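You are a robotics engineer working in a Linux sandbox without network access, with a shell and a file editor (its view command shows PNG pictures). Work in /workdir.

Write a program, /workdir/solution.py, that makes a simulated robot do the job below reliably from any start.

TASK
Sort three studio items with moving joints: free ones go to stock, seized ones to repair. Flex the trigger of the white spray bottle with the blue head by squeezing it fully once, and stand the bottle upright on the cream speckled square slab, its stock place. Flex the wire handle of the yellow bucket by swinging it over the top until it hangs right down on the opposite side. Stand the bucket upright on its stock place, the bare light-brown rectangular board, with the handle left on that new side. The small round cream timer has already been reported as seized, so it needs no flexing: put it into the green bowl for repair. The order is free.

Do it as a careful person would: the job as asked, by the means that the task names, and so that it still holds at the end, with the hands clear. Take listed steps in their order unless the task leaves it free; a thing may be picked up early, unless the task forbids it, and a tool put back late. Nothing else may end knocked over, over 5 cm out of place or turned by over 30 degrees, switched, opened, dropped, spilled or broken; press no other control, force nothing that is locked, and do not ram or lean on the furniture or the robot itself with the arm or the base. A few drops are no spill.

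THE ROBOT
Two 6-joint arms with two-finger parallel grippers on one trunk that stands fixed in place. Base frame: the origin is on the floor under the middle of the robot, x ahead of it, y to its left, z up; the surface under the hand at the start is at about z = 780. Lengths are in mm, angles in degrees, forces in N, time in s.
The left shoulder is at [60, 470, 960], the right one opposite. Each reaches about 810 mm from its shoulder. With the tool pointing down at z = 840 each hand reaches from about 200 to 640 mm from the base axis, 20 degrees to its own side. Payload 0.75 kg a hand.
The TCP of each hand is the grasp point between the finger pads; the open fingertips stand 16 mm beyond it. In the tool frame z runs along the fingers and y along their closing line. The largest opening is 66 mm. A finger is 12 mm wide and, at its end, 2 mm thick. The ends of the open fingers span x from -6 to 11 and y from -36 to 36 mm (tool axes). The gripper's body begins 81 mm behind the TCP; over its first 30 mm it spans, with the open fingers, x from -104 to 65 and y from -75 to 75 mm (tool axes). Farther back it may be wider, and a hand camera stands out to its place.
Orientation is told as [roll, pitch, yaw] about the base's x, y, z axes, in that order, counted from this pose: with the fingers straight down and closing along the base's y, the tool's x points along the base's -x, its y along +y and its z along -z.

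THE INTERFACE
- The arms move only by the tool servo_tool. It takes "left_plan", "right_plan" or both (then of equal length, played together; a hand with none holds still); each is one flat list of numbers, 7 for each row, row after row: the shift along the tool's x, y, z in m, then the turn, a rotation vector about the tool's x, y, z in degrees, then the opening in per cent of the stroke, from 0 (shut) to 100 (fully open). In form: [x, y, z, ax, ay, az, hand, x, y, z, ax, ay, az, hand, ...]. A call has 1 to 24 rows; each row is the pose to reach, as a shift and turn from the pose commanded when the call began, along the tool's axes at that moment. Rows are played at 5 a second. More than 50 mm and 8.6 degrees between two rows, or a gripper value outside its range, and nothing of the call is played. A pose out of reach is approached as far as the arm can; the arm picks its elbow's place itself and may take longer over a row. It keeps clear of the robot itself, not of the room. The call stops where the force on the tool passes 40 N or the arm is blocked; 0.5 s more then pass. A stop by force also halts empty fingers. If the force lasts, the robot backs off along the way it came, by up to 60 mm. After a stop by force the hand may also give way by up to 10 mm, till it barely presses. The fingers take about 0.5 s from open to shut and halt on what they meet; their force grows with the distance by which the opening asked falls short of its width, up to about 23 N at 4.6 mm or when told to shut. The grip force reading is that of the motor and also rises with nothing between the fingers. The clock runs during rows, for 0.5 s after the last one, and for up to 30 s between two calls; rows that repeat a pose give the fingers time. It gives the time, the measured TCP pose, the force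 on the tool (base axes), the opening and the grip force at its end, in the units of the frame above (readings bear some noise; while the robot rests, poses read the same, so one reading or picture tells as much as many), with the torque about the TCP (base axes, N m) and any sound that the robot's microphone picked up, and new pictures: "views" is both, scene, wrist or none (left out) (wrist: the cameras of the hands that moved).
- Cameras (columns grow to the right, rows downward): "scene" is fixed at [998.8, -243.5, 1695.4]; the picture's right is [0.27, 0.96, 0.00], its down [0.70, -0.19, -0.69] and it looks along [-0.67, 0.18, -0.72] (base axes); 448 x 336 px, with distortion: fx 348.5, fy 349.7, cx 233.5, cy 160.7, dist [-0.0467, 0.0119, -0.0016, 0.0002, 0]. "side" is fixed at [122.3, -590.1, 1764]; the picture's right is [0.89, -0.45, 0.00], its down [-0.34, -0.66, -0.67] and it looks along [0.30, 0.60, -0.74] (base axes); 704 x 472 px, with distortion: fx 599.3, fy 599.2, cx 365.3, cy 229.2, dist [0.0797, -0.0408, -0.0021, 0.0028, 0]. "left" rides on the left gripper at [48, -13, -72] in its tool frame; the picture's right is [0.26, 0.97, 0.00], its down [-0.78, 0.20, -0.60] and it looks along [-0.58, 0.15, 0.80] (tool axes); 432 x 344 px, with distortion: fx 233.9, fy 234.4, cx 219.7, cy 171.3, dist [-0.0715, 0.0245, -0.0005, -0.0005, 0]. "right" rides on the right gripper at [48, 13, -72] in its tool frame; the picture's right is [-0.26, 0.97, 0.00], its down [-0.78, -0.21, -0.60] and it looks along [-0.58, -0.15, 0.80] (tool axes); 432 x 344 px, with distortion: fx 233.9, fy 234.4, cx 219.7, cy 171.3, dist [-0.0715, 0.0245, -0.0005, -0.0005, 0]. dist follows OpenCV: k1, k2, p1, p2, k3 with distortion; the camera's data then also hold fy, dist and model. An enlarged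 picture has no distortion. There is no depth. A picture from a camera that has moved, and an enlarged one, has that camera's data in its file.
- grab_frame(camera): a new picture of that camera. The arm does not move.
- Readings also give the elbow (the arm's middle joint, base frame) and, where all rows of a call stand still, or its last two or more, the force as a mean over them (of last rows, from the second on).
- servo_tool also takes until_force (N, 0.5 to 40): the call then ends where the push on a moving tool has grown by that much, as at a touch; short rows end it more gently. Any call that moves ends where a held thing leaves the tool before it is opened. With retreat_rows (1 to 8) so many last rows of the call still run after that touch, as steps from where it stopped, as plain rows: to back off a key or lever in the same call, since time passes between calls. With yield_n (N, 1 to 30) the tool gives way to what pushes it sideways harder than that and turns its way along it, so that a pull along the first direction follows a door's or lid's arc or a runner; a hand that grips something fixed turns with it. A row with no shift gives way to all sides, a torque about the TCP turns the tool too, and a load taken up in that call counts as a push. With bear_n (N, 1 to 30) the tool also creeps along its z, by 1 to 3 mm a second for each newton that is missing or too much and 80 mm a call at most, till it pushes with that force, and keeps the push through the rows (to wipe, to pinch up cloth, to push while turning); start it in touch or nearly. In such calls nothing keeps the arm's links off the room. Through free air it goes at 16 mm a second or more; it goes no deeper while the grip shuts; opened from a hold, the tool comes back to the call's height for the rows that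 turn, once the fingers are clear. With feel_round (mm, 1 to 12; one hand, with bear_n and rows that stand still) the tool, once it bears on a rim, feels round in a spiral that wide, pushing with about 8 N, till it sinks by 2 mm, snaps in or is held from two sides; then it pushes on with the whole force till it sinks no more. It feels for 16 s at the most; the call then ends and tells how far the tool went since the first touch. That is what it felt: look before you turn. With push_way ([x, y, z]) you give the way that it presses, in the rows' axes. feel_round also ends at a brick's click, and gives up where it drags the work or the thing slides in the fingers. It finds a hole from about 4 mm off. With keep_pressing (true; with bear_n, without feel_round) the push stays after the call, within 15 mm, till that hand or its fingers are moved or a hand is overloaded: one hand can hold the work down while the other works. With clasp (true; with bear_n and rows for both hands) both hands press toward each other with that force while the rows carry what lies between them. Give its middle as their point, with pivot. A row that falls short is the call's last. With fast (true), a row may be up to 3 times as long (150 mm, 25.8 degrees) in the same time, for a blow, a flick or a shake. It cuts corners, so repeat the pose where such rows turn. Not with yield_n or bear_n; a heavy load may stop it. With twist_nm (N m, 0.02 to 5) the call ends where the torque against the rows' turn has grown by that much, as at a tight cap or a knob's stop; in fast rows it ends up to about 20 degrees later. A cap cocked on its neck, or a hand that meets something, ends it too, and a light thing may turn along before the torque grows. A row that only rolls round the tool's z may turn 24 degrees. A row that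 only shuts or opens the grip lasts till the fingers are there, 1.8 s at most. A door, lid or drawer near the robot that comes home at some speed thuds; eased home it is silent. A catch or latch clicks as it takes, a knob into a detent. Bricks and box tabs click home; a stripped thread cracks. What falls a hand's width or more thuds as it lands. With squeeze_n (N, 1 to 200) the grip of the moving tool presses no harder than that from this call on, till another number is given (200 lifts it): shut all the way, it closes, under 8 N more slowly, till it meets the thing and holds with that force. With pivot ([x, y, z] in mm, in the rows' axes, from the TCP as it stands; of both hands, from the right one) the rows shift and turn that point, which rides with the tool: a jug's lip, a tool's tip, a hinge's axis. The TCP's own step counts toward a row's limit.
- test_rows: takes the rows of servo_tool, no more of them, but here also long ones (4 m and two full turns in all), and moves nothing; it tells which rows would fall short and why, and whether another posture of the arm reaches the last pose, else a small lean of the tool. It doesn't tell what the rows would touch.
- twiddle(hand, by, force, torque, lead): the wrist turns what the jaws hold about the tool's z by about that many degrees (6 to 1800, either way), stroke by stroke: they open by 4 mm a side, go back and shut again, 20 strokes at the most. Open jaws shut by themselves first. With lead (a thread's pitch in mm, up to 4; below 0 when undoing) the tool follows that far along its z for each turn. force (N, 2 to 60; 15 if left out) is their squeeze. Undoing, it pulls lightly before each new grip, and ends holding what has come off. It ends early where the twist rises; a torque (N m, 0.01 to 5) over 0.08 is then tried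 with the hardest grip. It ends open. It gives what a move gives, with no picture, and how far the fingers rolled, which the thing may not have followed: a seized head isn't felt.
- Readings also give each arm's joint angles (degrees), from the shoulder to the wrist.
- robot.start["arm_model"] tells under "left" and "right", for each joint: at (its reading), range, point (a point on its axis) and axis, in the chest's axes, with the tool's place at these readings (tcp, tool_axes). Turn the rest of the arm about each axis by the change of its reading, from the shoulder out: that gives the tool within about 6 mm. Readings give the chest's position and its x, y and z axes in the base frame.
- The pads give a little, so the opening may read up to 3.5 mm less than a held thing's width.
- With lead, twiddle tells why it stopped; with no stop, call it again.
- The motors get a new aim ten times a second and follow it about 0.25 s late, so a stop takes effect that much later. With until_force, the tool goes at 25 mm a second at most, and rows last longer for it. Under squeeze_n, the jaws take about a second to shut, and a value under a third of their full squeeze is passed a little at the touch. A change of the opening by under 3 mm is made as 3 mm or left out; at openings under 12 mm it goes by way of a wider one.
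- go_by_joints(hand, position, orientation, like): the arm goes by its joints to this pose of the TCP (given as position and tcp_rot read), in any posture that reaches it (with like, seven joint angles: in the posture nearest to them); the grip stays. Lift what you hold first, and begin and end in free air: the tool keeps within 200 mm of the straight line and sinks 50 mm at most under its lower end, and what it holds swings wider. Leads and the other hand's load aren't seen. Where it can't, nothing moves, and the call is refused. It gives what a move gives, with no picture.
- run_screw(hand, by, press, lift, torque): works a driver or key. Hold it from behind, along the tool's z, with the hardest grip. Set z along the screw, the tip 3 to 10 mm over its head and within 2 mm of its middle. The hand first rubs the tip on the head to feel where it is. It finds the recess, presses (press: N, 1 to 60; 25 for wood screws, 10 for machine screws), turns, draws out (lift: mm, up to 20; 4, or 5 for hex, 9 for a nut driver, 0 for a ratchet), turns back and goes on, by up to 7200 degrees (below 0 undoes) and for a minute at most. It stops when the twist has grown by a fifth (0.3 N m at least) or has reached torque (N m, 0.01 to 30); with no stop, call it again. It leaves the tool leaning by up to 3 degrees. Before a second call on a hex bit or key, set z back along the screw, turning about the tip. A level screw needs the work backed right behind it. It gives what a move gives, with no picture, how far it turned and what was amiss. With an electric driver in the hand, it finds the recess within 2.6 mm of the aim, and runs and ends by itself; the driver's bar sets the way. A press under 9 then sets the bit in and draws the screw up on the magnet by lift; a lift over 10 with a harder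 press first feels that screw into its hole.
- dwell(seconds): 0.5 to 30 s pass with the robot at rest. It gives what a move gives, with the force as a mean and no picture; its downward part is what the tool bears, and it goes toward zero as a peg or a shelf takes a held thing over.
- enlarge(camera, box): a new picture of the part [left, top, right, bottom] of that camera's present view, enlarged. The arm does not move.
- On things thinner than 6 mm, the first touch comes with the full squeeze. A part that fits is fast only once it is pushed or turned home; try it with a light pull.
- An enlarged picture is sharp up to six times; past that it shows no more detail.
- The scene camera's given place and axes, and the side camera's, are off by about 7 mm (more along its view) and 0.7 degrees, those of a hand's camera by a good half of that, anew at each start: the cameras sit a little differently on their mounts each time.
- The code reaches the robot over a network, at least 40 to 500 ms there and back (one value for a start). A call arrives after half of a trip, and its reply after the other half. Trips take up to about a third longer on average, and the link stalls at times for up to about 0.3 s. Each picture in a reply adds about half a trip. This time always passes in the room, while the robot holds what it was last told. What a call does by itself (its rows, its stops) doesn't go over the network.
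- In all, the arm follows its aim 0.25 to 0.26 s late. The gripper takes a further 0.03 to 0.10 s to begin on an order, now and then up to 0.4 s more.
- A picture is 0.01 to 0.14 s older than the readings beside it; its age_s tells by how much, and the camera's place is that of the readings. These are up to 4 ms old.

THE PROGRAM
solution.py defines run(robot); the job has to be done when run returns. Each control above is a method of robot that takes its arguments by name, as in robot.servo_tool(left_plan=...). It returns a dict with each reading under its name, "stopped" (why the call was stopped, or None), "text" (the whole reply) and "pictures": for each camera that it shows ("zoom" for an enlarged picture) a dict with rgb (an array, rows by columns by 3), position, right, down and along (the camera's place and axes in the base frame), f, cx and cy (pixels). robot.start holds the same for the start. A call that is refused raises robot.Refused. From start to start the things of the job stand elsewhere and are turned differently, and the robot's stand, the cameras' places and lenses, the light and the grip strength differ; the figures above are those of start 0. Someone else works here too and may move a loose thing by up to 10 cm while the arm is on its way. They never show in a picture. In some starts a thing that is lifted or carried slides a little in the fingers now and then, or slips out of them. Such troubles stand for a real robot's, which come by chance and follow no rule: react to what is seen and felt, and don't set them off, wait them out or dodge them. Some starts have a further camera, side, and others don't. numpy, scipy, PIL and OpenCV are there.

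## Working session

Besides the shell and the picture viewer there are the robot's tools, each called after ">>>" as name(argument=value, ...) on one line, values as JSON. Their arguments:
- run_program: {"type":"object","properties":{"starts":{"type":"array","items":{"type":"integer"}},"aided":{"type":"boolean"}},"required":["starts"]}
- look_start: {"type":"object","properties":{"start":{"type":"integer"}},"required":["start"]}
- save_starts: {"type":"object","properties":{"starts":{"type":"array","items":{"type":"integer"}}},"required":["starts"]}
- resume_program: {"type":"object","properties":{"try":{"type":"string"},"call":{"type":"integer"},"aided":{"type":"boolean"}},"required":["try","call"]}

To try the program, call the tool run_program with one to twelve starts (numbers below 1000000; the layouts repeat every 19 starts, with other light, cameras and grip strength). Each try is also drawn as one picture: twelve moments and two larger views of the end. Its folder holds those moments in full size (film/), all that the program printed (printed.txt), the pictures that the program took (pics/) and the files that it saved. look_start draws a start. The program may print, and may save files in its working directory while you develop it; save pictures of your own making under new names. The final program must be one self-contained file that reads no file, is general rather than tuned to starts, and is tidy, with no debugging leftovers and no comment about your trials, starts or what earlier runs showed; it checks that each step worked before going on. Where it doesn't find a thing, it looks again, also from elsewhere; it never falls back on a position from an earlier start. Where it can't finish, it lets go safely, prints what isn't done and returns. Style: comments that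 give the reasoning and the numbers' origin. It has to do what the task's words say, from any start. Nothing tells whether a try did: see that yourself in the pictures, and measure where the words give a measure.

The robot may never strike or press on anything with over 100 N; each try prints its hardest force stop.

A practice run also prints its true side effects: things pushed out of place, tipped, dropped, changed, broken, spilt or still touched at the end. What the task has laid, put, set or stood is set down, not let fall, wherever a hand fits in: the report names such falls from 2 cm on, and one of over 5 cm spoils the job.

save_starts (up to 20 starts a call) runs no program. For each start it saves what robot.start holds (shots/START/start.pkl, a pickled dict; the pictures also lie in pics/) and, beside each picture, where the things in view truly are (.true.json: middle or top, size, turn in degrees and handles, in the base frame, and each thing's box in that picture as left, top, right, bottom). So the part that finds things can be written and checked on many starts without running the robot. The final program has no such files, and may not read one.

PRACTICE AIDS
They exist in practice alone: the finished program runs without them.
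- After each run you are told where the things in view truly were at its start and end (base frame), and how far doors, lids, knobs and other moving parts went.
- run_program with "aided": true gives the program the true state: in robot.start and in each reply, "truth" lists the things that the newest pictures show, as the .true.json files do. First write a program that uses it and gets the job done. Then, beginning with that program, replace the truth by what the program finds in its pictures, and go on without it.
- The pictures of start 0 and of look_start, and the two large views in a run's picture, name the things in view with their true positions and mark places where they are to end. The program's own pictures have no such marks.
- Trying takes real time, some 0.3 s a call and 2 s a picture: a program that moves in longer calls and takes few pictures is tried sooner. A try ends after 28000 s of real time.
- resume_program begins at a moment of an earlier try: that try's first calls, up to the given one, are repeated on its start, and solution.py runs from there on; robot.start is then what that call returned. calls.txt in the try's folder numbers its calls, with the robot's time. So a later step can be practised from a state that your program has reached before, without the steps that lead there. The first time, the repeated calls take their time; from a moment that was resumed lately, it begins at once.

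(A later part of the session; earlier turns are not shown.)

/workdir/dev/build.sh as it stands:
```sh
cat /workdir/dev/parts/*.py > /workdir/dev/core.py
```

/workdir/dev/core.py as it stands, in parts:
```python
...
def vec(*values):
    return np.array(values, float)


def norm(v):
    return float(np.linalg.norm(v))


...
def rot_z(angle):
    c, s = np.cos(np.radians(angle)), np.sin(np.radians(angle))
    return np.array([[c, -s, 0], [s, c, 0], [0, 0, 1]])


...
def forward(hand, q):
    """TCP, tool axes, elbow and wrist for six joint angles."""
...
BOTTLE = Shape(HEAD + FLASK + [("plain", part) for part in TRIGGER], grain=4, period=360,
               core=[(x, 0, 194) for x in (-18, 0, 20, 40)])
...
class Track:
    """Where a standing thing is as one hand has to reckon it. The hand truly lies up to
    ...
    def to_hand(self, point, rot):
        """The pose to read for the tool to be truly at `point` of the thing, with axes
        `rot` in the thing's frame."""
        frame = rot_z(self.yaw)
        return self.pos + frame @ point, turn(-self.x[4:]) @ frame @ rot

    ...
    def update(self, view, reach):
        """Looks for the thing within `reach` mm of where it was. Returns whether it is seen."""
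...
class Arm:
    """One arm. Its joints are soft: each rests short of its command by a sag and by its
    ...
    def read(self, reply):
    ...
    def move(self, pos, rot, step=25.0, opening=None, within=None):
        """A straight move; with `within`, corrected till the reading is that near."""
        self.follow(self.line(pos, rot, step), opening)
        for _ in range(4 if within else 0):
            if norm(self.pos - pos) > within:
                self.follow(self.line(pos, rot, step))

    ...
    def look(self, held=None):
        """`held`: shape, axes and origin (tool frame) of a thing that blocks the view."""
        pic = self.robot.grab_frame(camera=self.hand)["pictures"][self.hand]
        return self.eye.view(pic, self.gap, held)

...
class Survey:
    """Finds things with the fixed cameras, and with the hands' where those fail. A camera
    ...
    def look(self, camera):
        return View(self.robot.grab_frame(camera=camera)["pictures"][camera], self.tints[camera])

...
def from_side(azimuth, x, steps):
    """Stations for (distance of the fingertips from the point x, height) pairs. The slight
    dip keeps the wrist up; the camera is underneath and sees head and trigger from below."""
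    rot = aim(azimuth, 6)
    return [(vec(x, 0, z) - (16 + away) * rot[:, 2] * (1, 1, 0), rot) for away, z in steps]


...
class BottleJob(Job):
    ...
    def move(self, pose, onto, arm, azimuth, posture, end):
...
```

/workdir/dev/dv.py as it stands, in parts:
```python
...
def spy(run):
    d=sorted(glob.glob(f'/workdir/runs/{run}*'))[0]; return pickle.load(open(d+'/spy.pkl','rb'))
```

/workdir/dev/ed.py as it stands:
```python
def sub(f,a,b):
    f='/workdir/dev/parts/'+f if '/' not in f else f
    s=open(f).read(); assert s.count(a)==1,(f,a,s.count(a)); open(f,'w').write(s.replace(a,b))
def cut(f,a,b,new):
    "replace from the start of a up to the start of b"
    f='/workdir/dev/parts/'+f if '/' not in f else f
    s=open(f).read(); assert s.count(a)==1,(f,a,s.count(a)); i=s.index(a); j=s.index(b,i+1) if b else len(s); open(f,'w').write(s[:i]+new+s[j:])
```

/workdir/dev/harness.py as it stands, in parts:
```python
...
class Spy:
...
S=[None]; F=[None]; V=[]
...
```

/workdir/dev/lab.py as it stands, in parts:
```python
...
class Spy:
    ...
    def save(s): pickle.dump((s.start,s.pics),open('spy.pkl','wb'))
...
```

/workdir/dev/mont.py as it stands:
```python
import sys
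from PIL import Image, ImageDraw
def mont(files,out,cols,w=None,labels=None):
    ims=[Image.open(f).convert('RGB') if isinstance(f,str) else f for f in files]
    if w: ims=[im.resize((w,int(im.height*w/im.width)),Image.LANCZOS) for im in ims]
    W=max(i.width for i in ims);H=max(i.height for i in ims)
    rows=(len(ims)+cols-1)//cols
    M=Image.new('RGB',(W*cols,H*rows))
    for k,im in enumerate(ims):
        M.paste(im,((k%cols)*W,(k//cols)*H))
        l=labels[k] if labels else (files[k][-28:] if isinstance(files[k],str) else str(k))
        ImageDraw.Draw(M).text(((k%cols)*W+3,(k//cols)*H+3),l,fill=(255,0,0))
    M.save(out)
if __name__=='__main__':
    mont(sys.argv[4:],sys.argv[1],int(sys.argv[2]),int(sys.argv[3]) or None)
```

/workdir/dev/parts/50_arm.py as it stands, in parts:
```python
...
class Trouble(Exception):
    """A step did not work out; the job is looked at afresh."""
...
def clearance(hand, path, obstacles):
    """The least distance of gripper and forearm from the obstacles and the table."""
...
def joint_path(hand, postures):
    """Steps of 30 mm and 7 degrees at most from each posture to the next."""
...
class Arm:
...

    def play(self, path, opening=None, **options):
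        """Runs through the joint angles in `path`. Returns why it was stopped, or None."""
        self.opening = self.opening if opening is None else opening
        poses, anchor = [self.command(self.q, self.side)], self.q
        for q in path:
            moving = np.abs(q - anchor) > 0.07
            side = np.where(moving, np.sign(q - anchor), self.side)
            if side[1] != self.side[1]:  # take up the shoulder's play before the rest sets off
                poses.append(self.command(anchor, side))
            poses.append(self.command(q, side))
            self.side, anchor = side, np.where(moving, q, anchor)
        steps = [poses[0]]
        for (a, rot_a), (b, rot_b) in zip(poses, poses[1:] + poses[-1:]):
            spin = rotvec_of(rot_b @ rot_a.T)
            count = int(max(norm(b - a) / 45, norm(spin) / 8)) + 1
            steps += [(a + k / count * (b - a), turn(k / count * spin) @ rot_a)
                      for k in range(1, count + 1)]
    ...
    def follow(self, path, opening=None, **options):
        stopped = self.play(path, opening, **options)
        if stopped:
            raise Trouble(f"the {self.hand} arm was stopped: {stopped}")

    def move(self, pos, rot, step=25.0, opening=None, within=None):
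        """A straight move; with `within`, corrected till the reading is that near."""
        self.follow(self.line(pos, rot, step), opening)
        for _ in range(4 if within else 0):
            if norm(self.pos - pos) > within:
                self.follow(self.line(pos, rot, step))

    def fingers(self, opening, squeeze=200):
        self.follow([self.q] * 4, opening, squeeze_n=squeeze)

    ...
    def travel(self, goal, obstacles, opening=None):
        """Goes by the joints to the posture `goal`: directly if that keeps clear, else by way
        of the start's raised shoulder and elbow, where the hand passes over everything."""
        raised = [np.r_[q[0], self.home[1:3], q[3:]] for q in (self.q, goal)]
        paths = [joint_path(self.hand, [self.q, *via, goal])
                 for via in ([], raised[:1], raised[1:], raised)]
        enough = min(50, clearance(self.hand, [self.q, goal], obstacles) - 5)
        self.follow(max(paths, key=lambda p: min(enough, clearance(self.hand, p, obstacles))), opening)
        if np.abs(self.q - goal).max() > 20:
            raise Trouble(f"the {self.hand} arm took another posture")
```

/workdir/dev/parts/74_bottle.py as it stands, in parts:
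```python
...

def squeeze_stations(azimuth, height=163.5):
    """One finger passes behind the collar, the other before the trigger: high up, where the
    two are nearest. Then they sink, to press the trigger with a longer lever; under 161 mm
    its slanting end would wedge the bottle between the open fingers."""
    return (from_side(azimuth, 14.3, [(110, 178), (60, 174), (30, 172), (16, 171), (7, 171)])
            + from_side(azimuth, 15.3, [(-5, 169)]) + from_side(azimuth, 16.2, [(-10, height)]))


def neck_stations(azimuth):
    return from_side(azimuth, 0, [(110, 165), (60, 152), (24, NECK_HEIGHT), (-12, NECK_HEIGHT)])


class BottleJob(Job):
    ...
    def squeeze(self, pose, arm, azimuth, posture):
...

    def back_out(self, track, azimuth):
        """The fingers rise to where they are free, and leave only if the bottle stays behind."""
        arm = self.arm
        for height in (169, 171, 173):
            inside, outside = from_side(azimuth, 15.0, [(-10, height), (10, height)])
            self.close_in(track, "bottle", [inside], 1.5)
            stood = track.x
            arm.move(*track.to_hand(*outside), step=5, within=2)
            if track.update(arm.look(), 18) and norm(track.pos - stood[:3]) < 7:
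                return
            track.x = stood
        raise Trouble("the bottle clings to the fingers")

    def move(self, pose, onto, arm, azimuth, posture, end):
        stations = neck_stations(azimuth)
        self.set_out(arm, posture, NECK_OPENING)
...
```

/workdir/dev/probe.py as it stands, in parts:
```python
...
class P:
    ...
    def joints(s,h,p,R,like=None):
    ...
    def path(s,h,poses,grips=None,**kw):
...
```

```bash
cd /workdir; grep -v "sight" runs/027_start209/log.txt | sed -n 18,62p | cut -c1-190; echo ------; sed -n '/plan right/,$p' runs/027_start213/log.txt | grep -v sight | cut -c1-200 | sed -n 18,75p
```

```text
62 54s set_down level 824.0 p [323.7 385.3 827.9] q [ 16.   4. 135.   4.  42.  -3.] gap 60.7 grip 33.0 F [ 4.  -0.9 -1.1]
63 54s   TRUE timer [322. 386. 804.  39.   0.]
64 56s fingers left (66.0,) {} p [321.3 386.1 827.9] q [ 16.   4. 135.   4.  42.  -3.] gap 66.0 grip 0.2 F [-0.9 -0.7 -2.5]
68 60s   track bowl True [322.2 389.  781.  -15.8   2.9  -1.1  -0.5] sup 0.95
68 60s   track timer True [325.9 385.7 786.8 -15.9   2.8  -2.4  -0.2] sup 0.94
70 65s travel left p [ 298.1  470.8 1157.3] q [ -0. -20.  91.   0. 109.  -0.] gap 66.0 grip 0.1 F [ -7.6  -0.8 -10.7]
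70 65s PRINT done: timer into the bowl
72 65s confirm slab True
81 82s travel left p [448.5  62.9 960.3] q [ 66.  36.  93.  81. -70. -51.] gap 66.0 grip 0.2 F [-1.  -4.7  4.9]
82 82s   track bottle True [575.6  70.1 764.5  91.5   3.4   0.3  -1.1] sup 0.84
84 84s   track bottle True [576.   68.8 770.   91.4   3.6  -1.5  -1.1] sup 0.75
86 86s   track bottle True [575.3  67.4 770.3  91.3   3.8  -2.   -1.2] sup 0.72
88 87s   track bottle True [575.2  66.8 770.8  91.6   3.9  -2.2  -1.2] sup 0.72
90 89s   track bottle True [575.3  66.6 771.   91.7   4.   -2.4  -1.2] sup 0.73
90 89s close_in bottle err [0.6 0.4 0.2]
97 99s fingers left (0,) {'squeeze': 15} p [568.6  81.3 935. ] q [ 52.  46.  77.  78. -57. -52.] gap 51.9 grip 14.6 F [-0.2  0.1  4.9]
98 99s   TRUE bottle [570.  68. 882. -91.   0.]
98 99s   TRUE trigger [22.]
99 101s fingers left (0,) {'squeeze': 15} p [568.7  81.2 935. ] q [ 52.  46.  77.  78. -57. -52.] gap 51.9 grip 14.9 F [-1.6 -0.4  5.8]
101 103s fingers left (0,) {} p [568.7  81.2 934.9] q [ 52.  46.  77.  78. -57. -52.] gap 51.7 grip 32.1 F [-3.   1.4  4.5]
103 105s fingers left (66.0,) {} p [569.7  82.3 933.9] q [ 52.  46.  77.  79. -57. -53.] gap 66.0 grip 0.8 F [-1.6  1.   4.2]
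104 105s   TRUE bottle [570.  63. 882. -90.   0.]
104 105s   TRUE trigger [-0.]
110 111s   track bottle True [577.5  66.4 772.3  91.7   4.3  -2.2  -1.2] sup 0.52
116 117s   TRUE bottle [570.  61. 882. -90.   0.]
116 117s   track bottle True [574.1  63.9 770.9  91.5   4.3  -2.2  -1.2] sup 0.55
118 118s   TRUE bottle [568.  58. 882. -93.   1.]
118 118s   track bottle True [571.7  62.1 770.9  89.1   4.8  -2.1  -1.2] sup 0.57
120 120s   TRUE bottle [567.  56. 883. -95.   1.]
120 120s   track bottle True [572.2  61.  773.8  86.2   4.9  -2.   -1.1] sup 0.50
120 120s close_in bottle err [ 0.2  1.9 -2.4]
122 122s   TRUE bottle [ 555.   55.  885. -100.    7.]
122 122s   track bottle True [550.   60.3 775.4  82.8   5.2  -1.7  -1. ] sup 0.53
126 126s   TRUE bottle [ 561.   50.  883. -107.    6.]
126 126s   track bottle False [572.2  61.  773.8  86.2   4.9  -2.   -1.1] sup 0.15
126 126s PRINT spray bottle flexed and on the slab: the bottle is no longer where it was; looking again
127 128s fingers left (66.0,) {} p [567.4  76.3 943.7] q [ 52.  43.  81.  73. -53. -49.] gap 65.8 grip 0.2 F [-8.3 11.8  4.3]
132 143s travel left p [ 298.4  467.8 1157.3] q [  0. -20.  92.   0. 108.   1.] gap 65.6 grip 0.0 F [10.8 -1.8  8.5]
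133 143s   TRUE bottle [ 564.   36.  882. -111.    0.]
134 143s confirm slab True
141 160s travel left p [438.8  66.9 946.6] q [ 61.  28. 111.  55. -56. -33.] gap 43.6 grip 0.1 F [ 0.  -1.1  3.8]
142 160s   track bottle True [569.3  46.1 772.7  71.1   3.1  -2.5  -1.2] sup 0.86
144 162s   track bottle True [568.3  43.6 774.4  71.4   3.2  -3.   -1.3] sup 0.66
147 165s   track bottle True [567.7  42.  773.9  70.7   3.4  -3.   -1.6] sup 0.56
147 165s close_in bottle err [ 1.2 -1.1  0.6]
------
195 266s   follow -60: roller 0.37+0.33 d [1.8 3.8] sw -64.8 rim 0.50 d [-1.9  0.2 -3.5] -> [ 493.4 -296.3  775.7    0.    -0.9   -0.7    1.8]
196 268s fingers right (30.0,) {} p [ 370.1 -292.  1103.6] q [ 60. -15. 120. -69.  72.   4.] gap 30.0 grip 0.5 F [ 1.   2.4 -7.2]
197 268s   TRUE handle [57.7]
199 270s   TRUE handle [55.3]
199 270s   follow -53: roller 0.76+0.73 d [2.3 0.2] sw -55.6 rim 0.03 d [-0.1  0.  -0.1] -> [ 493.4 -294.   776.1    0.2   -0.5   -0.8    2. ]
201 272s   TRUE handle [47.5]
201 272s   follow -47: roller 0.74+0.67 d [-0.5  1.4] sw -48.6 rim 0.00 d [-0. -0. -0.] -> [ 492.3 -294.4  776.8    0.2   -0.2   -0.9    1.6]
203 274s   TRUE handle [40.3]
203 274s   follow -40: roller 0.74+0.86 d [-4.1  3. ] sw -42.7 rim 0.00 d [ 0. -0.  0.] -> [ 490.5 -298.5  779.3   -0.3    0.    -1.1    2. ]
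205 277s   TRUE handle [32.1]
205 277s   follow -33: roller 0.74+0.73 d [ 3.7 -0.7] sw -34.7 rim 0.00 d [-0. -0. -0.] -> [ 490.6 -294.8  778.5    0.2    0.3   -1.1    2.5]
207 279s   TRUE handle [25.1]
207 279s   follow -27: roller 0.73+0.72 d [ 3.3 -0.3] sw -27.7 rim 0.02 d [0.1 0.  0.1] -> [ 489.8 -291.5  777.7    0.7    0.4   -1.2    2.8]
209 281s   TRUE handle [20.1]
209 281s   follow -20: roller 0.64+0.80 d [-5.1 -0.3] sw -23.0 rim 0.20 d [-1.4 -0.  -0.6] -> [ 490.8 -296.5  777.7   -0.2    0.1   -0.9    0.9]
211 283s   TRUE handle [12.9]
211 283s   follow -13: roller 0.64+0.81 d [2.1 0.1] sw -16.1 rim 0.50 d [-0.1  0.  -0.1] -> [ 491.  -294.4  777.8    0.2    0.1   -1.5    0.5]
213 286s   TRUE handle [6.1]
213 286s   follow -7: roller 0.58+0.80 d [0.9 0.6] sw -9.7 rim 0.65 d [-0.1  0.  -0.1] -> [ 491.6 -293.5  778.5    0.5   -0.1   -1.9   -0.2]
215 288s   TRUE handle [-1.4]
215 288s   follow 0: roller 0.58+0.79 d [0.5 0.3] sw -2.2 rim 0.63 d [-0.1  0.  -0. ] -> [ 491.  -293.   778.7    0.6   -0.6   -2.    -0.6]
217 288s confirm board True
219 291s   follow 0: roller 0.56+0.80 d [0.2 0.1] sw -1.9 rim 0.63 d [-0. -0. -0.] -> [ 490.9 -292.8  778.8    0.7   -0.8   -2.1   -0.7]
221 293s   follow 0: roller 0.62+0.82 d [-0.   0.1] sw -1.9 rim 0.65 d [-0. -0. -0.] -> [ 490.9 -292.8  778.9    0.7   -0.8   -2.1   -0.7]
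223 296s fingers right (0,) {} p [ 490.9 -288.7 1169. ] q [   6.    0.   85.   49.   67. -109.] gap 17.0 grip 32.7 F [11.1  0.8  4.6]
224 296s   TRUE handle [-3.5]
225 300s STOP stopped in row 7 (right hand): the held thing left the tool; the commanded pose is now the measured one
225 300s PRINT bucket handle swung over and bucket on the board: the right arm was stopped: stopped in row 7 (right hand): the held thing left the tool; the commanded pose is now the measured one; loo
226 302s fingers right (14.0,) {} p [ 492.  -288.8 1201.3] q [   5.    1.   78.   48.   71. -104.] gap 14.0 grip 0.1 F [ 1.3 -0.2  1.4]
227 302s   TRUE bucket [ 484. -277.  912.  -91.    0.]
227 302s   TRUE handle [-93.]
229 310s travel right p [ 300.8 -469.6 1158.8] q [  0. -19.  91.   0. 109.  -0.] gap 14.0 grip 0.0 F [ 7.3 -1.4  3.5]
231 310s confirm board True
236 318s travel right p [ 358.3 -234.5 1241.5] q [ 66.  -6.  81. -61.  92. -24.] gap 66.0 grip 0.0 F [ -6.6 -10.7 -10.7]
237 318s   track bucket True [ 470.9 -286.4  779.6   -1.9    0.1   -0.     0. ] sup 0.48
237 318s look_for_handle (0, np.float64(-1.882649501548599), 24) None -1.882649501548599 best 0.49
237 318s look_for_handle (1, np.float64(-1.882649501548599), 24) None -1.882649501548599 best 0.00
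238 322s travel right p [ 218.5 -229.6 1082.4] q [ 91.  -9. 116. -56.  99.  16.] gap 66.0 grip 0.1 F [ 1.3 15.2  1.3]
239 322s   track bucket True [ 484.4 -296.9  776.    -1.9   -0.5    0.     0.1] sup 0.77
239 322s look_for_handle (-1, np.float64(-1.882649501548599), 24) None -1.882649501548599 best 0.00
239 322s PRINT bucket handle swung over and bucket on the board: the bucket's handle is not to be seen; looking again
240 324s fingers right (66.0,) {} p [ 218.4 -230.1 1082.2] q [ 91.  -9. 116. -56.  99.  16.] gap 66.0 grip 0.0 F [ 1.9 13.1  0.5]
243 332s travel right p [ 302.7 -468.3 1158.2] q [  0. -19.  91.   0. 109.   0.] gap 66.0 grip 0.0 F [11.3  0.8  9.1]
245 332s confirm board True
250 340s travel right p [ 357.4 -235.7 1239.2] q [ 66.  -6.  82. -60.  92. -24.] gap 66.0 grip 0.0 F [ -6.8 -11.1 -10.3]
251 340s   track bucket True [ 472.8 -285.8  779.1   -1.9    0.3   -0.1    0.1] sup 0.49
251 340s look_for_handle (0, np.float64(-1.882649501548599), 24) None -1.882649501548599 best 0.50
251 340s look_for_handle (1, np.float64(-1.882649501548599), 24) None -1.882649501548599 best 0.00
252 344s travel right p [ 216.4 -227.8 1082. ] q [ 92.  -8. 115. -56. 100.  16.] gap 66.0 grip 0.0 F [ 1.8 14.8  0.7]
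253 344s   track bucket True [ 483.9 -297.   775.2   -1.9   -0.4    0.1    0.1] sup 0.78
253 344s look_for_handle (-1, np.float64(-1.882649501548599), 24) None -1.882649501548599 best 0.00
253 344s PRINT bucket handle swung over and bucket on the board: the bucket's handle is not to be seen; looking again
254 346s fingers right (66.0,) {} p [ 216.3 -228.3 1081.8] q [ 92.  -9. 116. -56. 100.  16.] gap 66.0 grip 0.0 F [ 1.  13.6  0.7]
257 354s travel right p [ 303.3 -468.2 1158.5] q [  0. -19.  90.   0. 109.   0.] gap 66.0 grip 0.0 F [4.  0.8 0.2]
259 354s confirm board True
264 362s travel right p [ 356.8 -234.3 1238. ] q [ 66.  -6.  82. -61.  92. -23.] gap 66.0 grip 0.1 F [ -5.9 -11.6  -9.9]
265 362s   track bucket True [ 473.9 -284.3  778.1   -1.9    0.4   -0.2    0.2] sup 0.48
265 362s look_for_handle (0, np.float64(-1.882649501548599), 24) None -1.882649501548599 best 0.49
```

View /workdir/runs/027_start213/film.png

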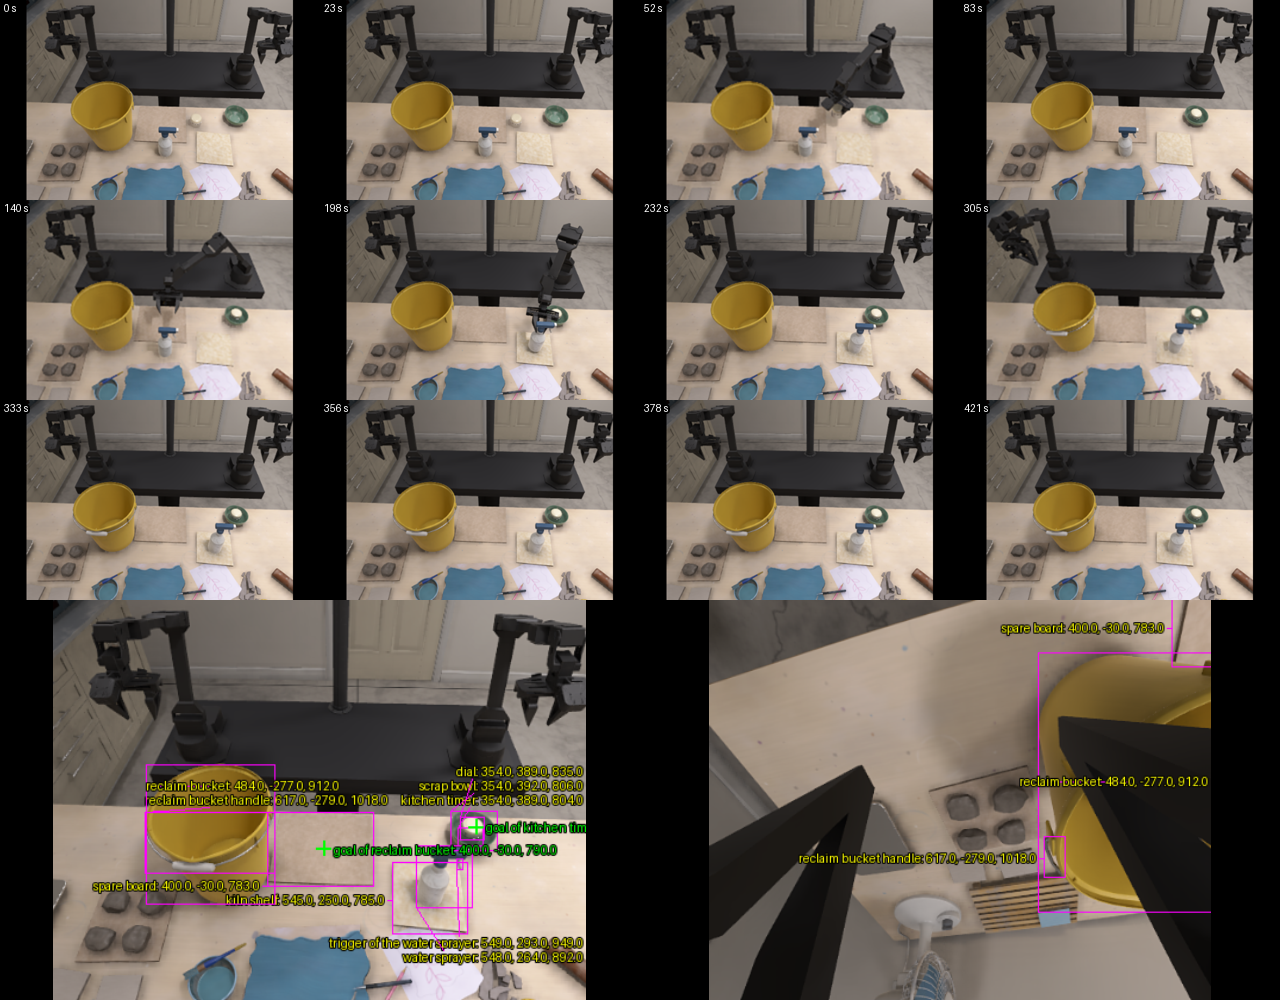

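```bash
cd /workdir; python3 dev/mont.py dev/m.png 3 432 runs/027_start209/v{090,110,116,118,120,122}.jpg; grep -A14 "fingers left (66.0,) {} p \[5" runs/027_start213/log.txt | grep -v sight | head -24 | cut -c1-170
```

```text
98 124s fingers left (66.0,) {} p [572.8  35.  931.2] q [ 55.  54.  60.  87. -58. -67.] gap 66.0 grip 0.1 F [-4.8  5.5  2.6]
99 124s   TRUE bottle [572.  12. 882. -90.   0.]
99 124s   TRUE trigger [-0.]
102 127s   track bottle True [579.   17.7 767.8  89.9   0.9  -4.   -2.6] sup 0.52
108 134s   track bottle True [579.2  17.7 768.2  89.4   0.7  -4.   -2.6] sup 0.60
108 134s close_in bottle err [-0.4  0.5 -1.4]
110 136s   track bottle True [579.1  18.  768.5  89.5   0.8  -4.1  -2.8] sup 0.63
114 152s travel left p [ 301.1  468.3 1159.3] q [  0. -19.  90.   0. 109.   0.] gap 66.0 grip 0.1 F [ 1.4  0.3 -1.9]
116 152s confirm slab True
125 172s travel left p [441.6  24.2 946.9] q [ 66.  36.  95.  70. -61. -45.] gap 44.0 grip 0.1 F [ 1.1 -2.6  3.3]
126 172s   track bottle True [582.5  26.1 771.2  90.8  -0.3  -3.2  -1.1] sup 0.84
128 175s   track bottle True [582.1  23.2 770.8  90.9   0.2  -2.7  -1.3] sup 0.76
130 177s   track bottle True [582.7  21.6 770.6  90.6   0.3  -2.3  -1.3] sup 0.73
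```

View /workdir/dev/m.png

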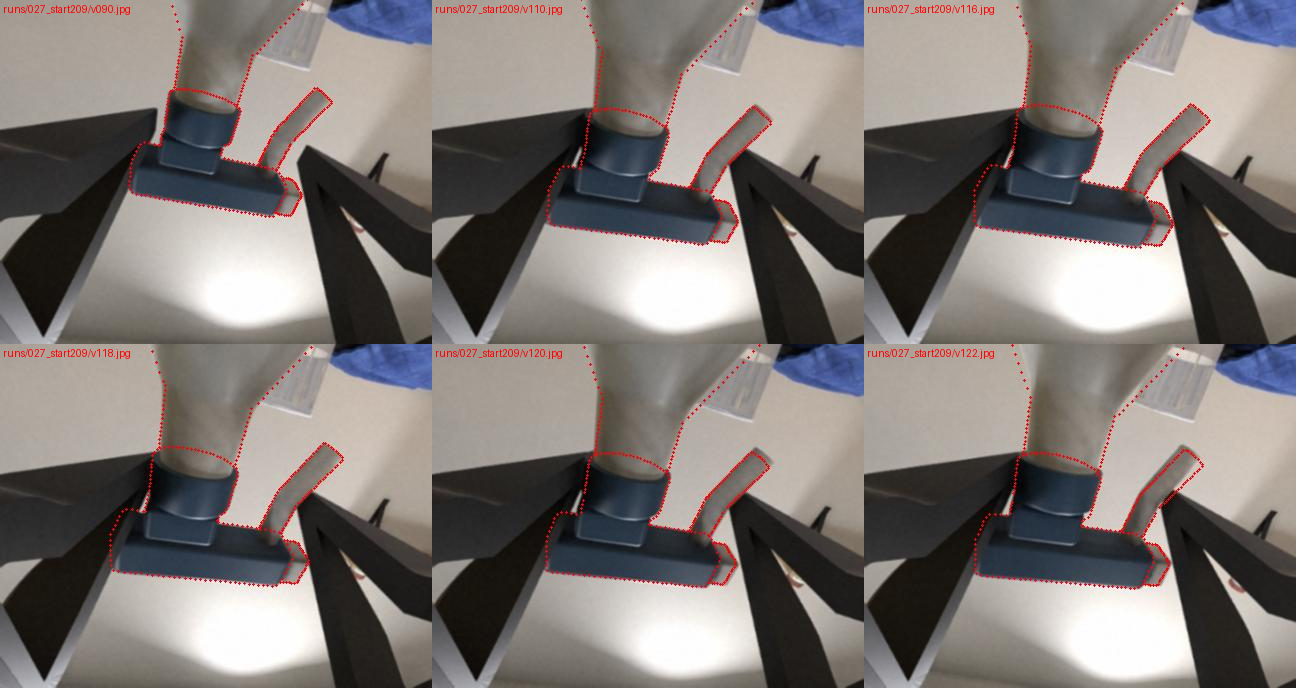

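```bash
cd /workdir/dev; cat > exp.py <<'E'
"helpers for experiments from a resumed moment"
import sys; sys.path.insert(0,'/workdir/dev')
import harness,core
from harness import *
def setup(robot,run):
    S[0]=r=Spy(robot); F[0]=open('log.txt','w')
    now=robot.start; first,pics=spy(run); r.start=first
    arms={h:Arm(r,h) for h in('left','right')}; sv=Survey(r,arms)
    o=r.dwell(seconds=0.5)
    for a in arms.values(): a.read(o); a.opening=a.gap
    r.grab_frame(camera='scene')
    return r,arms,sv
def done(): pickle.dump((S[0].start,S[0].pics),open('spy.pkl','wb'))
E
cat > ../solution.py <<'E'
import sys; sys.path.insert(0,'/workdir/dev')
from exp import *
def run(robot):
    r,arms,sv=setup(robot,'027_start209'); a=arms['left']; a.side=vec(1,1,-1,0,0,0); a.opening=66
    t=Track(BOTTLE,vec(575.3,66.6,771.,91.7)); t.x[4:]=(4,-2.4,-1.2); t.cov=np.diag([1,1,1,1,.5,.5,.5])**2
    import copy
    def rel():
        u=copy.copy(t); v=a.look(); u.cov=np.diag([3,3,3,2,.1,.1,.1])**2; u.last=None; u.update(v,8)
        th=r.th['water sprayer']
        print('hand in bottle',rot_z(-t.yaw)@(a.pos-t.pos),'bottle moved',rot_z(-t.yaw)@(u.pos-t.pos),'%.1f'%(u.yaw-t.yaw),th['centre'],th['yaw'])
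    rel()
    for x,z in [(16.2,167),(16,170),(15.5,173),(16.5,173),(17.5,173),(18.5,173),(19.5,173),(16,173),(14.5,173),(13.5,173),(12.5,173),(11.5,173),(15,173),(15,175),(15,177),(15,179)]:
        a.move(*t.to_hand(*from_side(-88,x,[(-10,z)])[0]),step=4); print((x,z),end=' '); rel()
    done()
E
grep -n "azim\|88" ../runs/027_start209/log.txt | head -3
```

```text
25:56 42s   TRUE timer [307. 220. 886.  11.   1.]
46:88 87s   track bottle True [575.2  66.8 770.8  91.6   3.9  -2.2  -1.2] sup 0.72
50:98 99s   TRUE bottle [570.  68. 882. -91.   0.]
```

>>> resume_program(try="027_start209", call=103, aided=true)

```text
start 209: the program ran to its end; ended at 130 s after 35 calls; force stops 0; side effects: mister is still touched; picture: runs/028_start209/film.png
truly, at the start (base frame, mm): kitchen timer middle [304.0, 220.0, 797.0], turned 9.0 degrees; scrap bowl middle [324.0, 389.0, 806.0], turned 92.0 degrees; reclaim bucket handle middle [347.0, -240.0, 1018.0], turned to 93.0 degrees (shut 93.0, open -93.0); trigger of the water sprayer middle [570.0, 92.0, 939.0], turned to -0.0 degrees (shut 0.0, open 22.0); water sprayer middle [570.0, 63.0, 882.0], turned -90.0 degrees; kiln shelf middle [531.0, 311.0, 785.0], turned -85.0 degrees; reclaim bucket middle [480.0, -240.0, 912.0], turned -90.0 degrees; spare board middle [400.0, 20.0, 783.0], turned -90.0 degrees; dial middle [304.0, 220.0, 828.0], turned to 0.0 degrees (shut 0.0, open 355.0)
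truly, at the end (base frame, mm): kitchen timer middle [322.0, 386.0, 804.0], turned 39.0 degrees; scrap bowl middle [325.0, 389.0, 806.0], turned 92.0 degrees; reclaim bucket handle middle [347.0, -240.0, 1018.0], turned to 93.0 degrees (shut 93.0, open -93.0); trigger of the water sprayer middle [570.0, 93.0, 939.0], turned to -0.0 degrees (shut 0.0, open 22.0); water sprayer middle [570.0, 62.0, 882.0], turned -88.0 degrees; kiln shelf middle [531.0, 311.0, 785.0], turned -85.0 degrees; reclaim bucket middle [480.0, -240.0, 912.0], turned -90.0 degrees; spare board middle [400.0, 20.0, 783.0], turned -90.0 degrees; clay slab middle [778.0, 4.0, 796.0], turned -90.0 degrees; sgraffito tool middle [773.0, 174.0, 794.0], turned -80.0 degrees; ware board middle [777.0, -8.0, 783.0], turned -90.0 degrees; pencil middle [772.0, 201.0, 784.0], turned -33.0 degrees; paper pattern middle [720.0, 290.0, 781.0], its own corners [[591.0, 327.0, 780.0], [668.0, 169.0, 780.0], [839.0, 252.0, 786.0], [777.0, 380.0, 787.0]], 100% lying open; slip brush middle [752.0, -192.0, 841.0], turned -56.0 degrees; slip cup middle [792.0, -192.0, 808.0], turned -90.0 degrees; slip tub middle [912.0, 178.0, 852.0], turned -90.0 degrees
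truly, parts that move: reclaim bucket handle turns from 93 (shut) to -93 (open) degrees: 93 at the start, 93 to 93 on the way, 93 at the end; trigger of the water sprayer turns from 0 (shut) to 22 (open) degrees: -0 at the start, -0 to 22 on the way, -0 at the end; dial turns from 0 (shut) to 355 (open) degrees: 0 at the start, 0 to 0 on the way, 0 at the end
hand in bottle [ 15.9   5.1 162.8] bottle moved [-0.8 -0.1  0.2] -0.2 [570.0, 63.0, 882.0] -90.0
(16.2, 167) hand in bottle [ 17.2   6.3 163.2] bottle moved [ 0.4  1.4 -0.2] -0.5 [570.0, 64.0, 882.0] -90.0
(16, 170) hand in bottle [ 17.7   6.8 166. ] bottle moved [ 1.3  1.  -0.2] -0.8 [570.0, 64.0, 882.0] -90.0
(15.5, 173) hand in bottle [ 16.1   6.8 169.4] bottle moved [-0.4 -0.3  0.8] -1.1 [570.0, 62.0, 882.0] -90.0
(16.5, 173) hand in bottle [ 14.5   5.6 175.4] bottle moved [-1.9 -1.  -0.4] -0.1 [571.0, 61.0, 882.0] -89.0
(17.5, 173) hand in bottle [ 16.    6.5 175.8] bottle moved [ 0.7 -4.3  3.7] -0.9 [570.0, 62.0, 882.0] -89.0
(18.5, 173) hand in bottle [ 17.    7.1 174.7] bottle moved [ 0.3  1.  -0.6] -0.9 [570.0, 62.0, 882.0] -89.0
(19.5, 173) hand in bottle [ 19.3   7.3 173.4] bottle moved [2.7 0.6 0.5] -1.7 [570.0, 64.0, 883.0] -89.0
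(16, 173) hand in bottle [ 16.6   5.  173.4] bottle moved [-0.2 -1.1 -0.7] -0.4 [571.0, 62.0, 882.0] -89.0
(14.5, 173) hand in bottle [ 15.2   5.3 172.2] bottle moved [-1.5 -0.1 -0.5] 0.2 [570.0, 61.0, 882.0] -89.0
(13.5, 173) hand in bottle [ 14.    6.4 172.1] bottle moved [-2.8  0.8 -0.3] 0.6 [570.0, 60.0, 882.0] -89.0
(12.5, 173) hand in bottle [ 12.6   6.  173.3] bottle moved [-3.9  0.3 -0.5] 1.0 [570.0, 60.0, 882.0] -89.0
(11.5, 173) hand in bottle [ 11.2   6.1 173.9] bottle moved [-4.7 -0.  -0.5] 1.1 [570.0, 59.0, 882.0] -89.0
(15, 173) hand in bottle [ 14.4   6.1 172.7] bottle moved [-2.4  0.3 -0.4] 0.6 [570.0, 61.0, 882.0] -88.0
(15, 175) hand in bottle [ 15.    5.9 173.4] bottle moved [-1.6  0.8 -0.4] 0.4 [570.0, 61.0, 882.0] -88.0
(15, 177) hand in bottle [ 16.5   5.8 175.8] bottle moved [ 2.  -8.3  7.8] -0.8 [570.0, 62.0, 882.0] -88.0
(15, 179) hand in bottle [ 16.6   5.6 176.3] bottle moved [-0.4 -0.3 -0.2] -0.2 [570.0, 62.0, 882.0] -88.0
```

```bash
cd /workdir/dev; sed -n 88,98p ../runs/027_start209/calls.txt; cat > ../solution.py <<'E'
import sys; sys.path.insert(0,'/workdir/dev')
from exp import *
def run(robot):
    r,arms,sv=setup(robot,'027_start209'); a=arms['left']; a.side=vec(1,1,-1,0,0,0); a.opening=66
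    t=Track(BOTTLE,vec(575.3,66.6,771.,91.7)); t.x[4:]=(4,-2.4,-1.2); t.cov=np.diag([1,1,1,1,.5,.5,.5])**2
    import copy
    def rel():
        u=copy.copy(t); v=a.look(); u.cov=np.diag([3,1,1,1,.1,.1,.1])[[1,0,2,3,4,5,6]][:,[1,0,2,3,4,5,6]]**2; u.last=None; u.update(v,8)
        th=r.th['water sprayer']; h=rot_z(-t.yaw)@(a.pos-t.pos); m=rot_z(-t.yaw)@(u.pos-t.pos)
        print('hand',h,'moved',m,'rel %.1f'%(h-m)[0],th['centre'],th['yaw'],th.get('tilt'))
    rel()
    for x,z,d in [(15,172,3),(15,172,-2),(15,172,-6),(15,172,-10),(17,172,-10),(19,172,-10),(21,172,-10),(15,172,-10),(13,172,-10),(11,172,-10),(9,172,-10),(15,172,-10)]:
        a.move(*t.to_hand(*from_side(-88,x,[(d,z)])[0]),step=4); print((x,z,d),end=' '); rel()
    done()
E
```

```text
88 87.3 s grab_frame
89 88.7 s servo_tool
90 88.8 s grab_frame
91 90.7 s servo_tool
92 92.0 s servo_tool
93 93.1 s servo_tool
94 94.1 s servo_tool
95 95.6 s servo_tool
96 96.7 s servo_tool
97 99.1 s servo_tool
98 99.3 s grab_frame
```

>>> resume_program(try="027_start209", call=90, aided=true)

```text
start 209: the program ran to its end; ended at 109 s after 27 calls; force stops 0; side effects: none; picture: runs/029_start209/film.png
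truly, at the start (base frame, mm): kitchen timer middle [304.0, 220.0, 797.0], turned 9.0 degrees; scrap bowl middle [324.0, 389.0, 806.0], turned 92.0 degrees; reclaim bucket handle middle [347.0, -240.0, 1018.0], turned to 93.0 degrees (shut 93.0, open -93.0); trigger of the water sprayer middle [570.0, 92.0, 939.0], turned to -0.0 degrees (shut 0.0, open 22.0); water sprayer middle [570.0, 63.0, 882.0], turned -90.0 degrees; kiln shelf middle [531.0, 311.0, 785.0], turned -85.0 degrees; reclaim bucket middle [480.0, -240.0, 912.0], turned -90.0 degrees; spare board middle [400.0, 20.0, 783.0], turned -90.0 degrees; dial middle [304.0, 220.0, 828.0], turned to 0.0 degrees (shut 0.0, open 355.0)
truly, at the end (base frame, mm): kitchen timer middle [322.0, 386.0, 804.0], turned 39.0 degrees; scrap bowl middle [325.0, 389.0, 806.0], turned 92.0 degrees; reclaim bucket handle middle [347.0, -240.0, 1018.0], turned to 93.0 degrees (shut 93.0, open -93.0); trigger of the water sprayer middle [569.0, 90.0, 939.0], turned to -0.0 degrees (shut 0.0, open 22.0); water sprayer middle [570.0, 61.0, 882.0], turned -89.0 degrees; kiln shelf middle [531.0, 311.0, 785.0], turned -85.0 degrees; reclaim bucket middle [480.0, -240.0, 912.0], turned -90.0 degrees; spare board middle [400.0, 20.0, 783.0], turned -90.0 degrees; clay slab middle [778.0, 4.0, 796.0], turned -90.0 degrees; ware board middle [777.0, -8.0, 783.0], turned -90.0 degrees; sgraffito tool middle [773.0, 174.0, 794.0], turned -80.0 degrees; pencil middle [772.0, 201.0, 784.0], turned -33.0 degrees; paper pattern middle [720.0, 290.0, 781.0], its own corners [[591.0, 327.0, 780.0], [668.0, 169.0, 780.0], [839.0, 252.0, 786.0], [777.0, 380.0, 787.0]], 100% lying open; slip brush middle [752.0, -192.0, 841.0], turned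 -56.0 degrees; slip cup middle [792.0, -192.0, 808.0], turned -90.0 degrees; slip tub middle [912.0, 178.0, 852.0], turned -90.0 degrees
truly, parts that move: reclaim bucket handle turns from 93 (shut) to -93 (open) degrees: 93 at the start, 93 to 93 on the way, 93 at the end; trigger of the water sprayer turns from 0 (shut) to 22 (open) degrees: -0 at the start, -0 to -0 on the way, -0 at the end; dial turns from 0 (shut) to 355 (open) degrees: 0 at the start, 0 to 0 on the way, 0 at the end
hand [ 13.5  22.9 171.2] moved [-0.3  0.  -0.1] rel 13.7 [570.0, 63.0, 882.0] -90.0 0
(15, 172, 3) hand [ 14.8  18.5 171.6] moved [-0.4  0.2 -0.3] rel 15.1 [570.0, 63.0, 882.0] -90.0 0
(15, 172, -2) hand [ 15.8  14.4 172.5] moved [-0.5  0.1 -0.3] rel 16.3 [570.0, 63.0, 882.0] -90.0 0
(15, 172, -6) hand [ 14.    9.9 172.5] moved [-0.9  0.2 -0.3] rel 14.9 [570.0, 63.0, 882.0] -90.0 0
(15, 172, -10) hand [ 15.2   6.6 171.2] moved [-0.8  0.4 -0.4] rel 16.0 [570.0, 63.0, 882.0] -90.0 0
(17, 172, -10) hand [ 15.8   5.1 173.1] moved [-0.7  0.2 -0.2] rel 16.5 [570.0, 63.0, 882.0] -90.0 0
(19, 172, -10) hand [ 16.9   6.  170.6] moved [ 0.9 -0.5  0.4] rel 16.0 [570.0, 64.0, 882.0] -90.0 0
(21, 172, -10) hand [ 21.3   7.3 170.3] moved [4.7 0.5 0.9] rel 16.6 [570.0, 66.0, 882.0] -90.0 2
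(15, 172, -10) hand [ 17.9   5.9 173.5] moved [ 1.2  0.3 -0.6] rel 16.6 [570.0, 64.0, 882.0] -90.0 1
(13, 172, -10) hand [ 13.3   5.4 173.3] moved [-1.   0.2 -0.4] rel 14.3 [570.0, 63.0, 882.0] -90.0 0
(11, 172, -10) hand [ 11.4   5.5 173.6] moved [-1.5  0.1 -0.3] rel 12.8 [570.0, 63.0, 882.0] -90.0 0
(9, 172, -10) hand [ 10.    4.7 172.7] moved [-3.3 -0.   0.1] rel 13.3 [570.0, 62.0, 883.0] -90.0 1
(15, 172, -10) hand [ 12.5   8.4 167.4] moved [-3.2  0.4 -0.4] rel 15.6 [570.0, 61.0, 882.0] -89.0 0
```

```bash
cd /workdir/dev; cat > t_x.py <<'E'
from dv import *
ims=[]
for run,k in (('028',11),('028',13),('029',6),('029',11)):
    s,p=spy(run); L=[x for x in p if 'left' in x[3]]
    im=Image.fromarray(L[k][3]['left']['rgb']).crop((120,70,330,220)).resize((630,450),Image.BICUBIC); im=im.point(lambda v:255*(v/255)**.6); f=f'/tmp/{run}_{k}.png'; im.save(f); ims.append(f)
    print(run,k,[ (t['name'],t.get('now'),t['centre'],t.get('tilt')) for t in L[k][4].values() if 'spray' in t['name']])
import os; os.system('python3 mont.py m.png 2 630 '+' '.join(ims))
E
python3 t_x.py
```

```text
028 11 [('trigger of the water sprayer', -0.0, [569.0, 89.0, 939.0], None), ('water sprayer', None, [570.0, 60.0, 882.0], 0)]
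028 13 [('trigger of the water sprayer', -0.0, [569.0, 91.0, 939.0], None), ('water sprayer', None, [570.0, 61.0, 882.0], 1)]
029 6 [('trigger of the water sprayer', -0.0, [570.0, 94.0, 939.0], None), ('water sprayer', None, [570.0, 64.0, 882.0], 0)]
029 11 [('trigger of the water sprayer', -0.0, [570.0, 90.0, 940.0], None), ('water sprayer', None, [570.0, 62.0, 883.0], 1)]
```

View /workdir/dev/m.png

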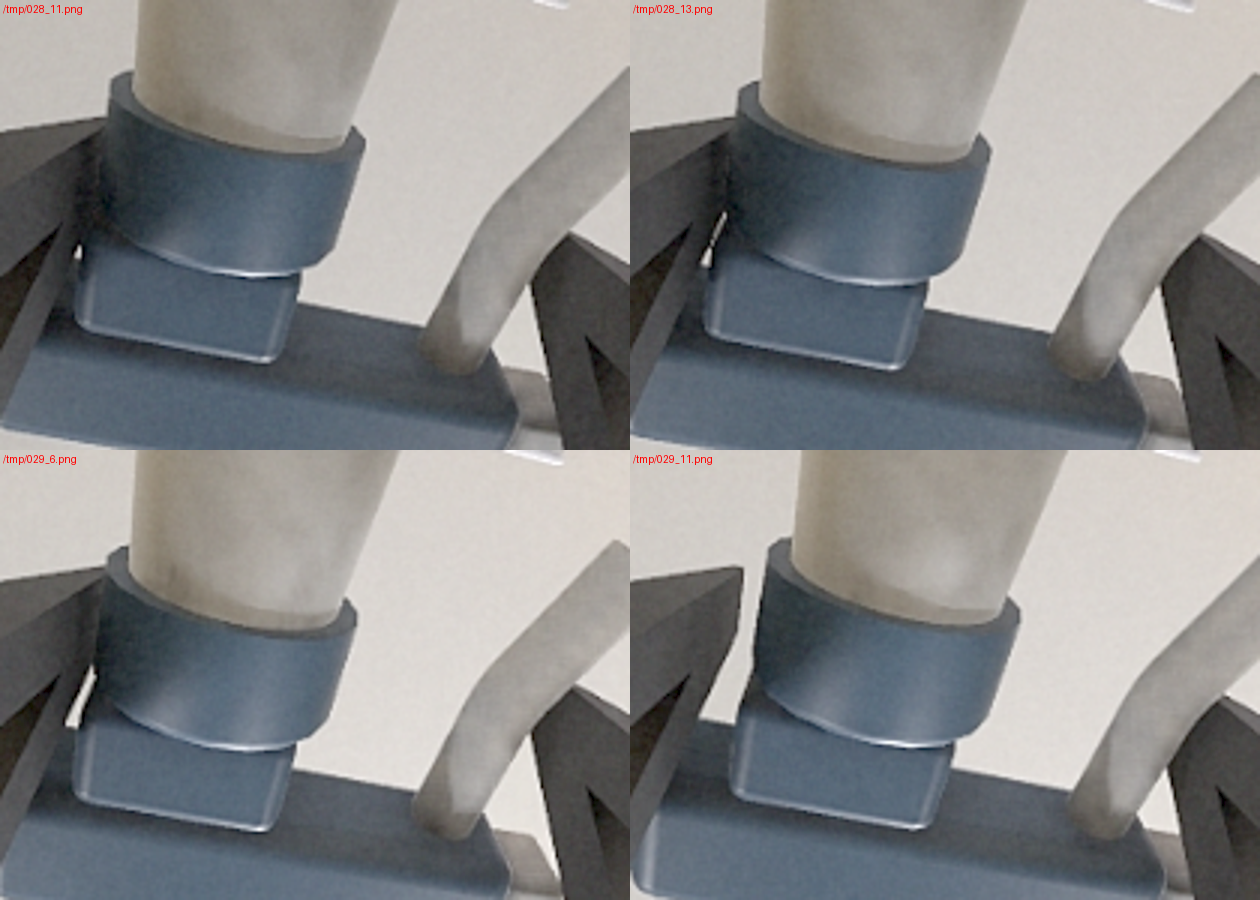

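```bash
cd /workdir/dev; python3 - <<'E'
from ed import *
sub('50_arm.py','''    def play(self, path, opening=None, **options):
''','''    def with_shoulder_at(self, angle, q):
        """Nearly the posture q, with the TCP kept in place by the other joints."""
        pos = forward(self.hand, q)[0]
        jac = np.array([forward(self.hand, q + 0.1 * step)[0] - pos for step in np.eye(6)]).T / 0.1
        others = jac * (1, 0, 1, 1, 1, 1)
        change = -others.T @ np.linalg.solve(others @ others.T + 0.3 * np.eye(3), jac[:, 1])
        change[1] = 1.0
        return q + change * (angle - q[1])

    def play(self, path, opening=None, **options):
''')
sub('50_arm.py','''        for q in path:
            moving =''','''        for q in path:
            # Turning the shoulder back puts the tool 5 mm off: not worth it for a smaller step.
            if -0.45 < (q[1] - anchor[1]) * self.side[1] < 0:
                q = self.with_shoulder_at(anchor[1], q)
            moving =''')
cut('50_arm.py','''        raised = [np.r_[q[0]''',None,'''        for _ in range(4):  # in passing the straight wrist, the arm may turn it the other way round
            raised = [np.r_[q[0], self.home[1:3], q[3:]] for q in (self.q, goal)]
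            paths = [joint_path(self.hand, [self.q, *via, goal])
                     for via in ([], raised[:1], raised[1:], raised)]
            enough = min(50, clearance(self.hand, [self.q, goal], obstacles) - 5)
            self.follow(max(paths, key=lambda p: min(enough, clearance(self.hand, p, obstacles))), opening)
            if np.abs(self.q - goal).max() < 20:
                return
        raise Trouble(f"the {self.hand} arm took another posture")


''')
cut('74_bottle.py','def squeeze_stations','def neck_stations','''def squeeze_stations(azimuth, height=163.5):
    """One finger passes behind the collar, the other before the trigger: high up, where they
    have 4 mm of play. Then they sink, to press the trigger with a longer lever; under 161 mm
    its slanting end would wedge the bottle fast between the open fingers."""
    return (from_side(azimuth, 14.7, [(110, 178), (60, 174), (30, 173), (16, 172.5), (7, 172.5), (-10, 171.5)])
            + from_side(azimuth, 16.2, [(-10, height)]))


''')
cut('74_bottle.py','    def back_out','    def move','''    def back_out(self, track, azimuth):
        """The fingers rise to where they are free, and leave only if the bottle stays behind.
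        It may lean on one of them now, so they go by where it stood before the squeeze."""
        arm, stood = self.arm, track.x
        for height in (173.5, 175, 177):
            inside, outside = (track.to_hand(*station)
                               for station in from_side(azimuth, 14.0, [(-10, height), (10, height)]))
            arm.move(*inside, step=4, within=1.2)
            arm.move(*outside, step=5, within=2)
            if track.update(arm.look(), 18) and norm(track.pos - stood[:3]) < 11:
                return
            track.x = stood
        raise Trouble("the bottle clings to the fingers")

''')
E
sh build.sh; cat > ../solution.py <<'E'
import sys; sys.path.insert(0,'/workdir/dev')
from exp import *
def run(robot):
    r,arms,sv=setup(robot,'027_start209'); a=arms['left']; a.side=vec(1,1,-1,0,0,0); a.opening=66
    t=Track(BOTTLE,vec(575.3,66.6,771.,91.7)); t.x[4:]=(4,-2.4,-1.2); t.cov=np.diag([1,1,1,1,.5,.5,.5])**2
    j=BottleJob(arms,sv); j.arm=a
    p=Arm.play; t0=t.x.copy()
    def play(s,*x,**k):
        o=p(s,*x,**k); print(rot_z(-t0[3])@(a.pos-t0[:3]),end=' '); return o
    Arm.play=play
    j.back_out(t,-88); th=r.th['water sprayer']; print('\n',t.x-t0,th['centre'],th['yaw'],th['tilt']); t.x=t0
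    for x,z,d in [(15,172,20),(17,172,20),(19,172,20),(15,172,20),(13,172,20),(11,172,20),(15,172,20),(15,170,20),(15,173,20),(15,173,17),(15,173,22),(15,168,22)]:
        print((x,z,d+16),end=' '); a.move(*t.to_hand(*from_side(-88,x,[(d,z)])[0]),step=4); print()
    done()
E
```

```text
(no output)
```

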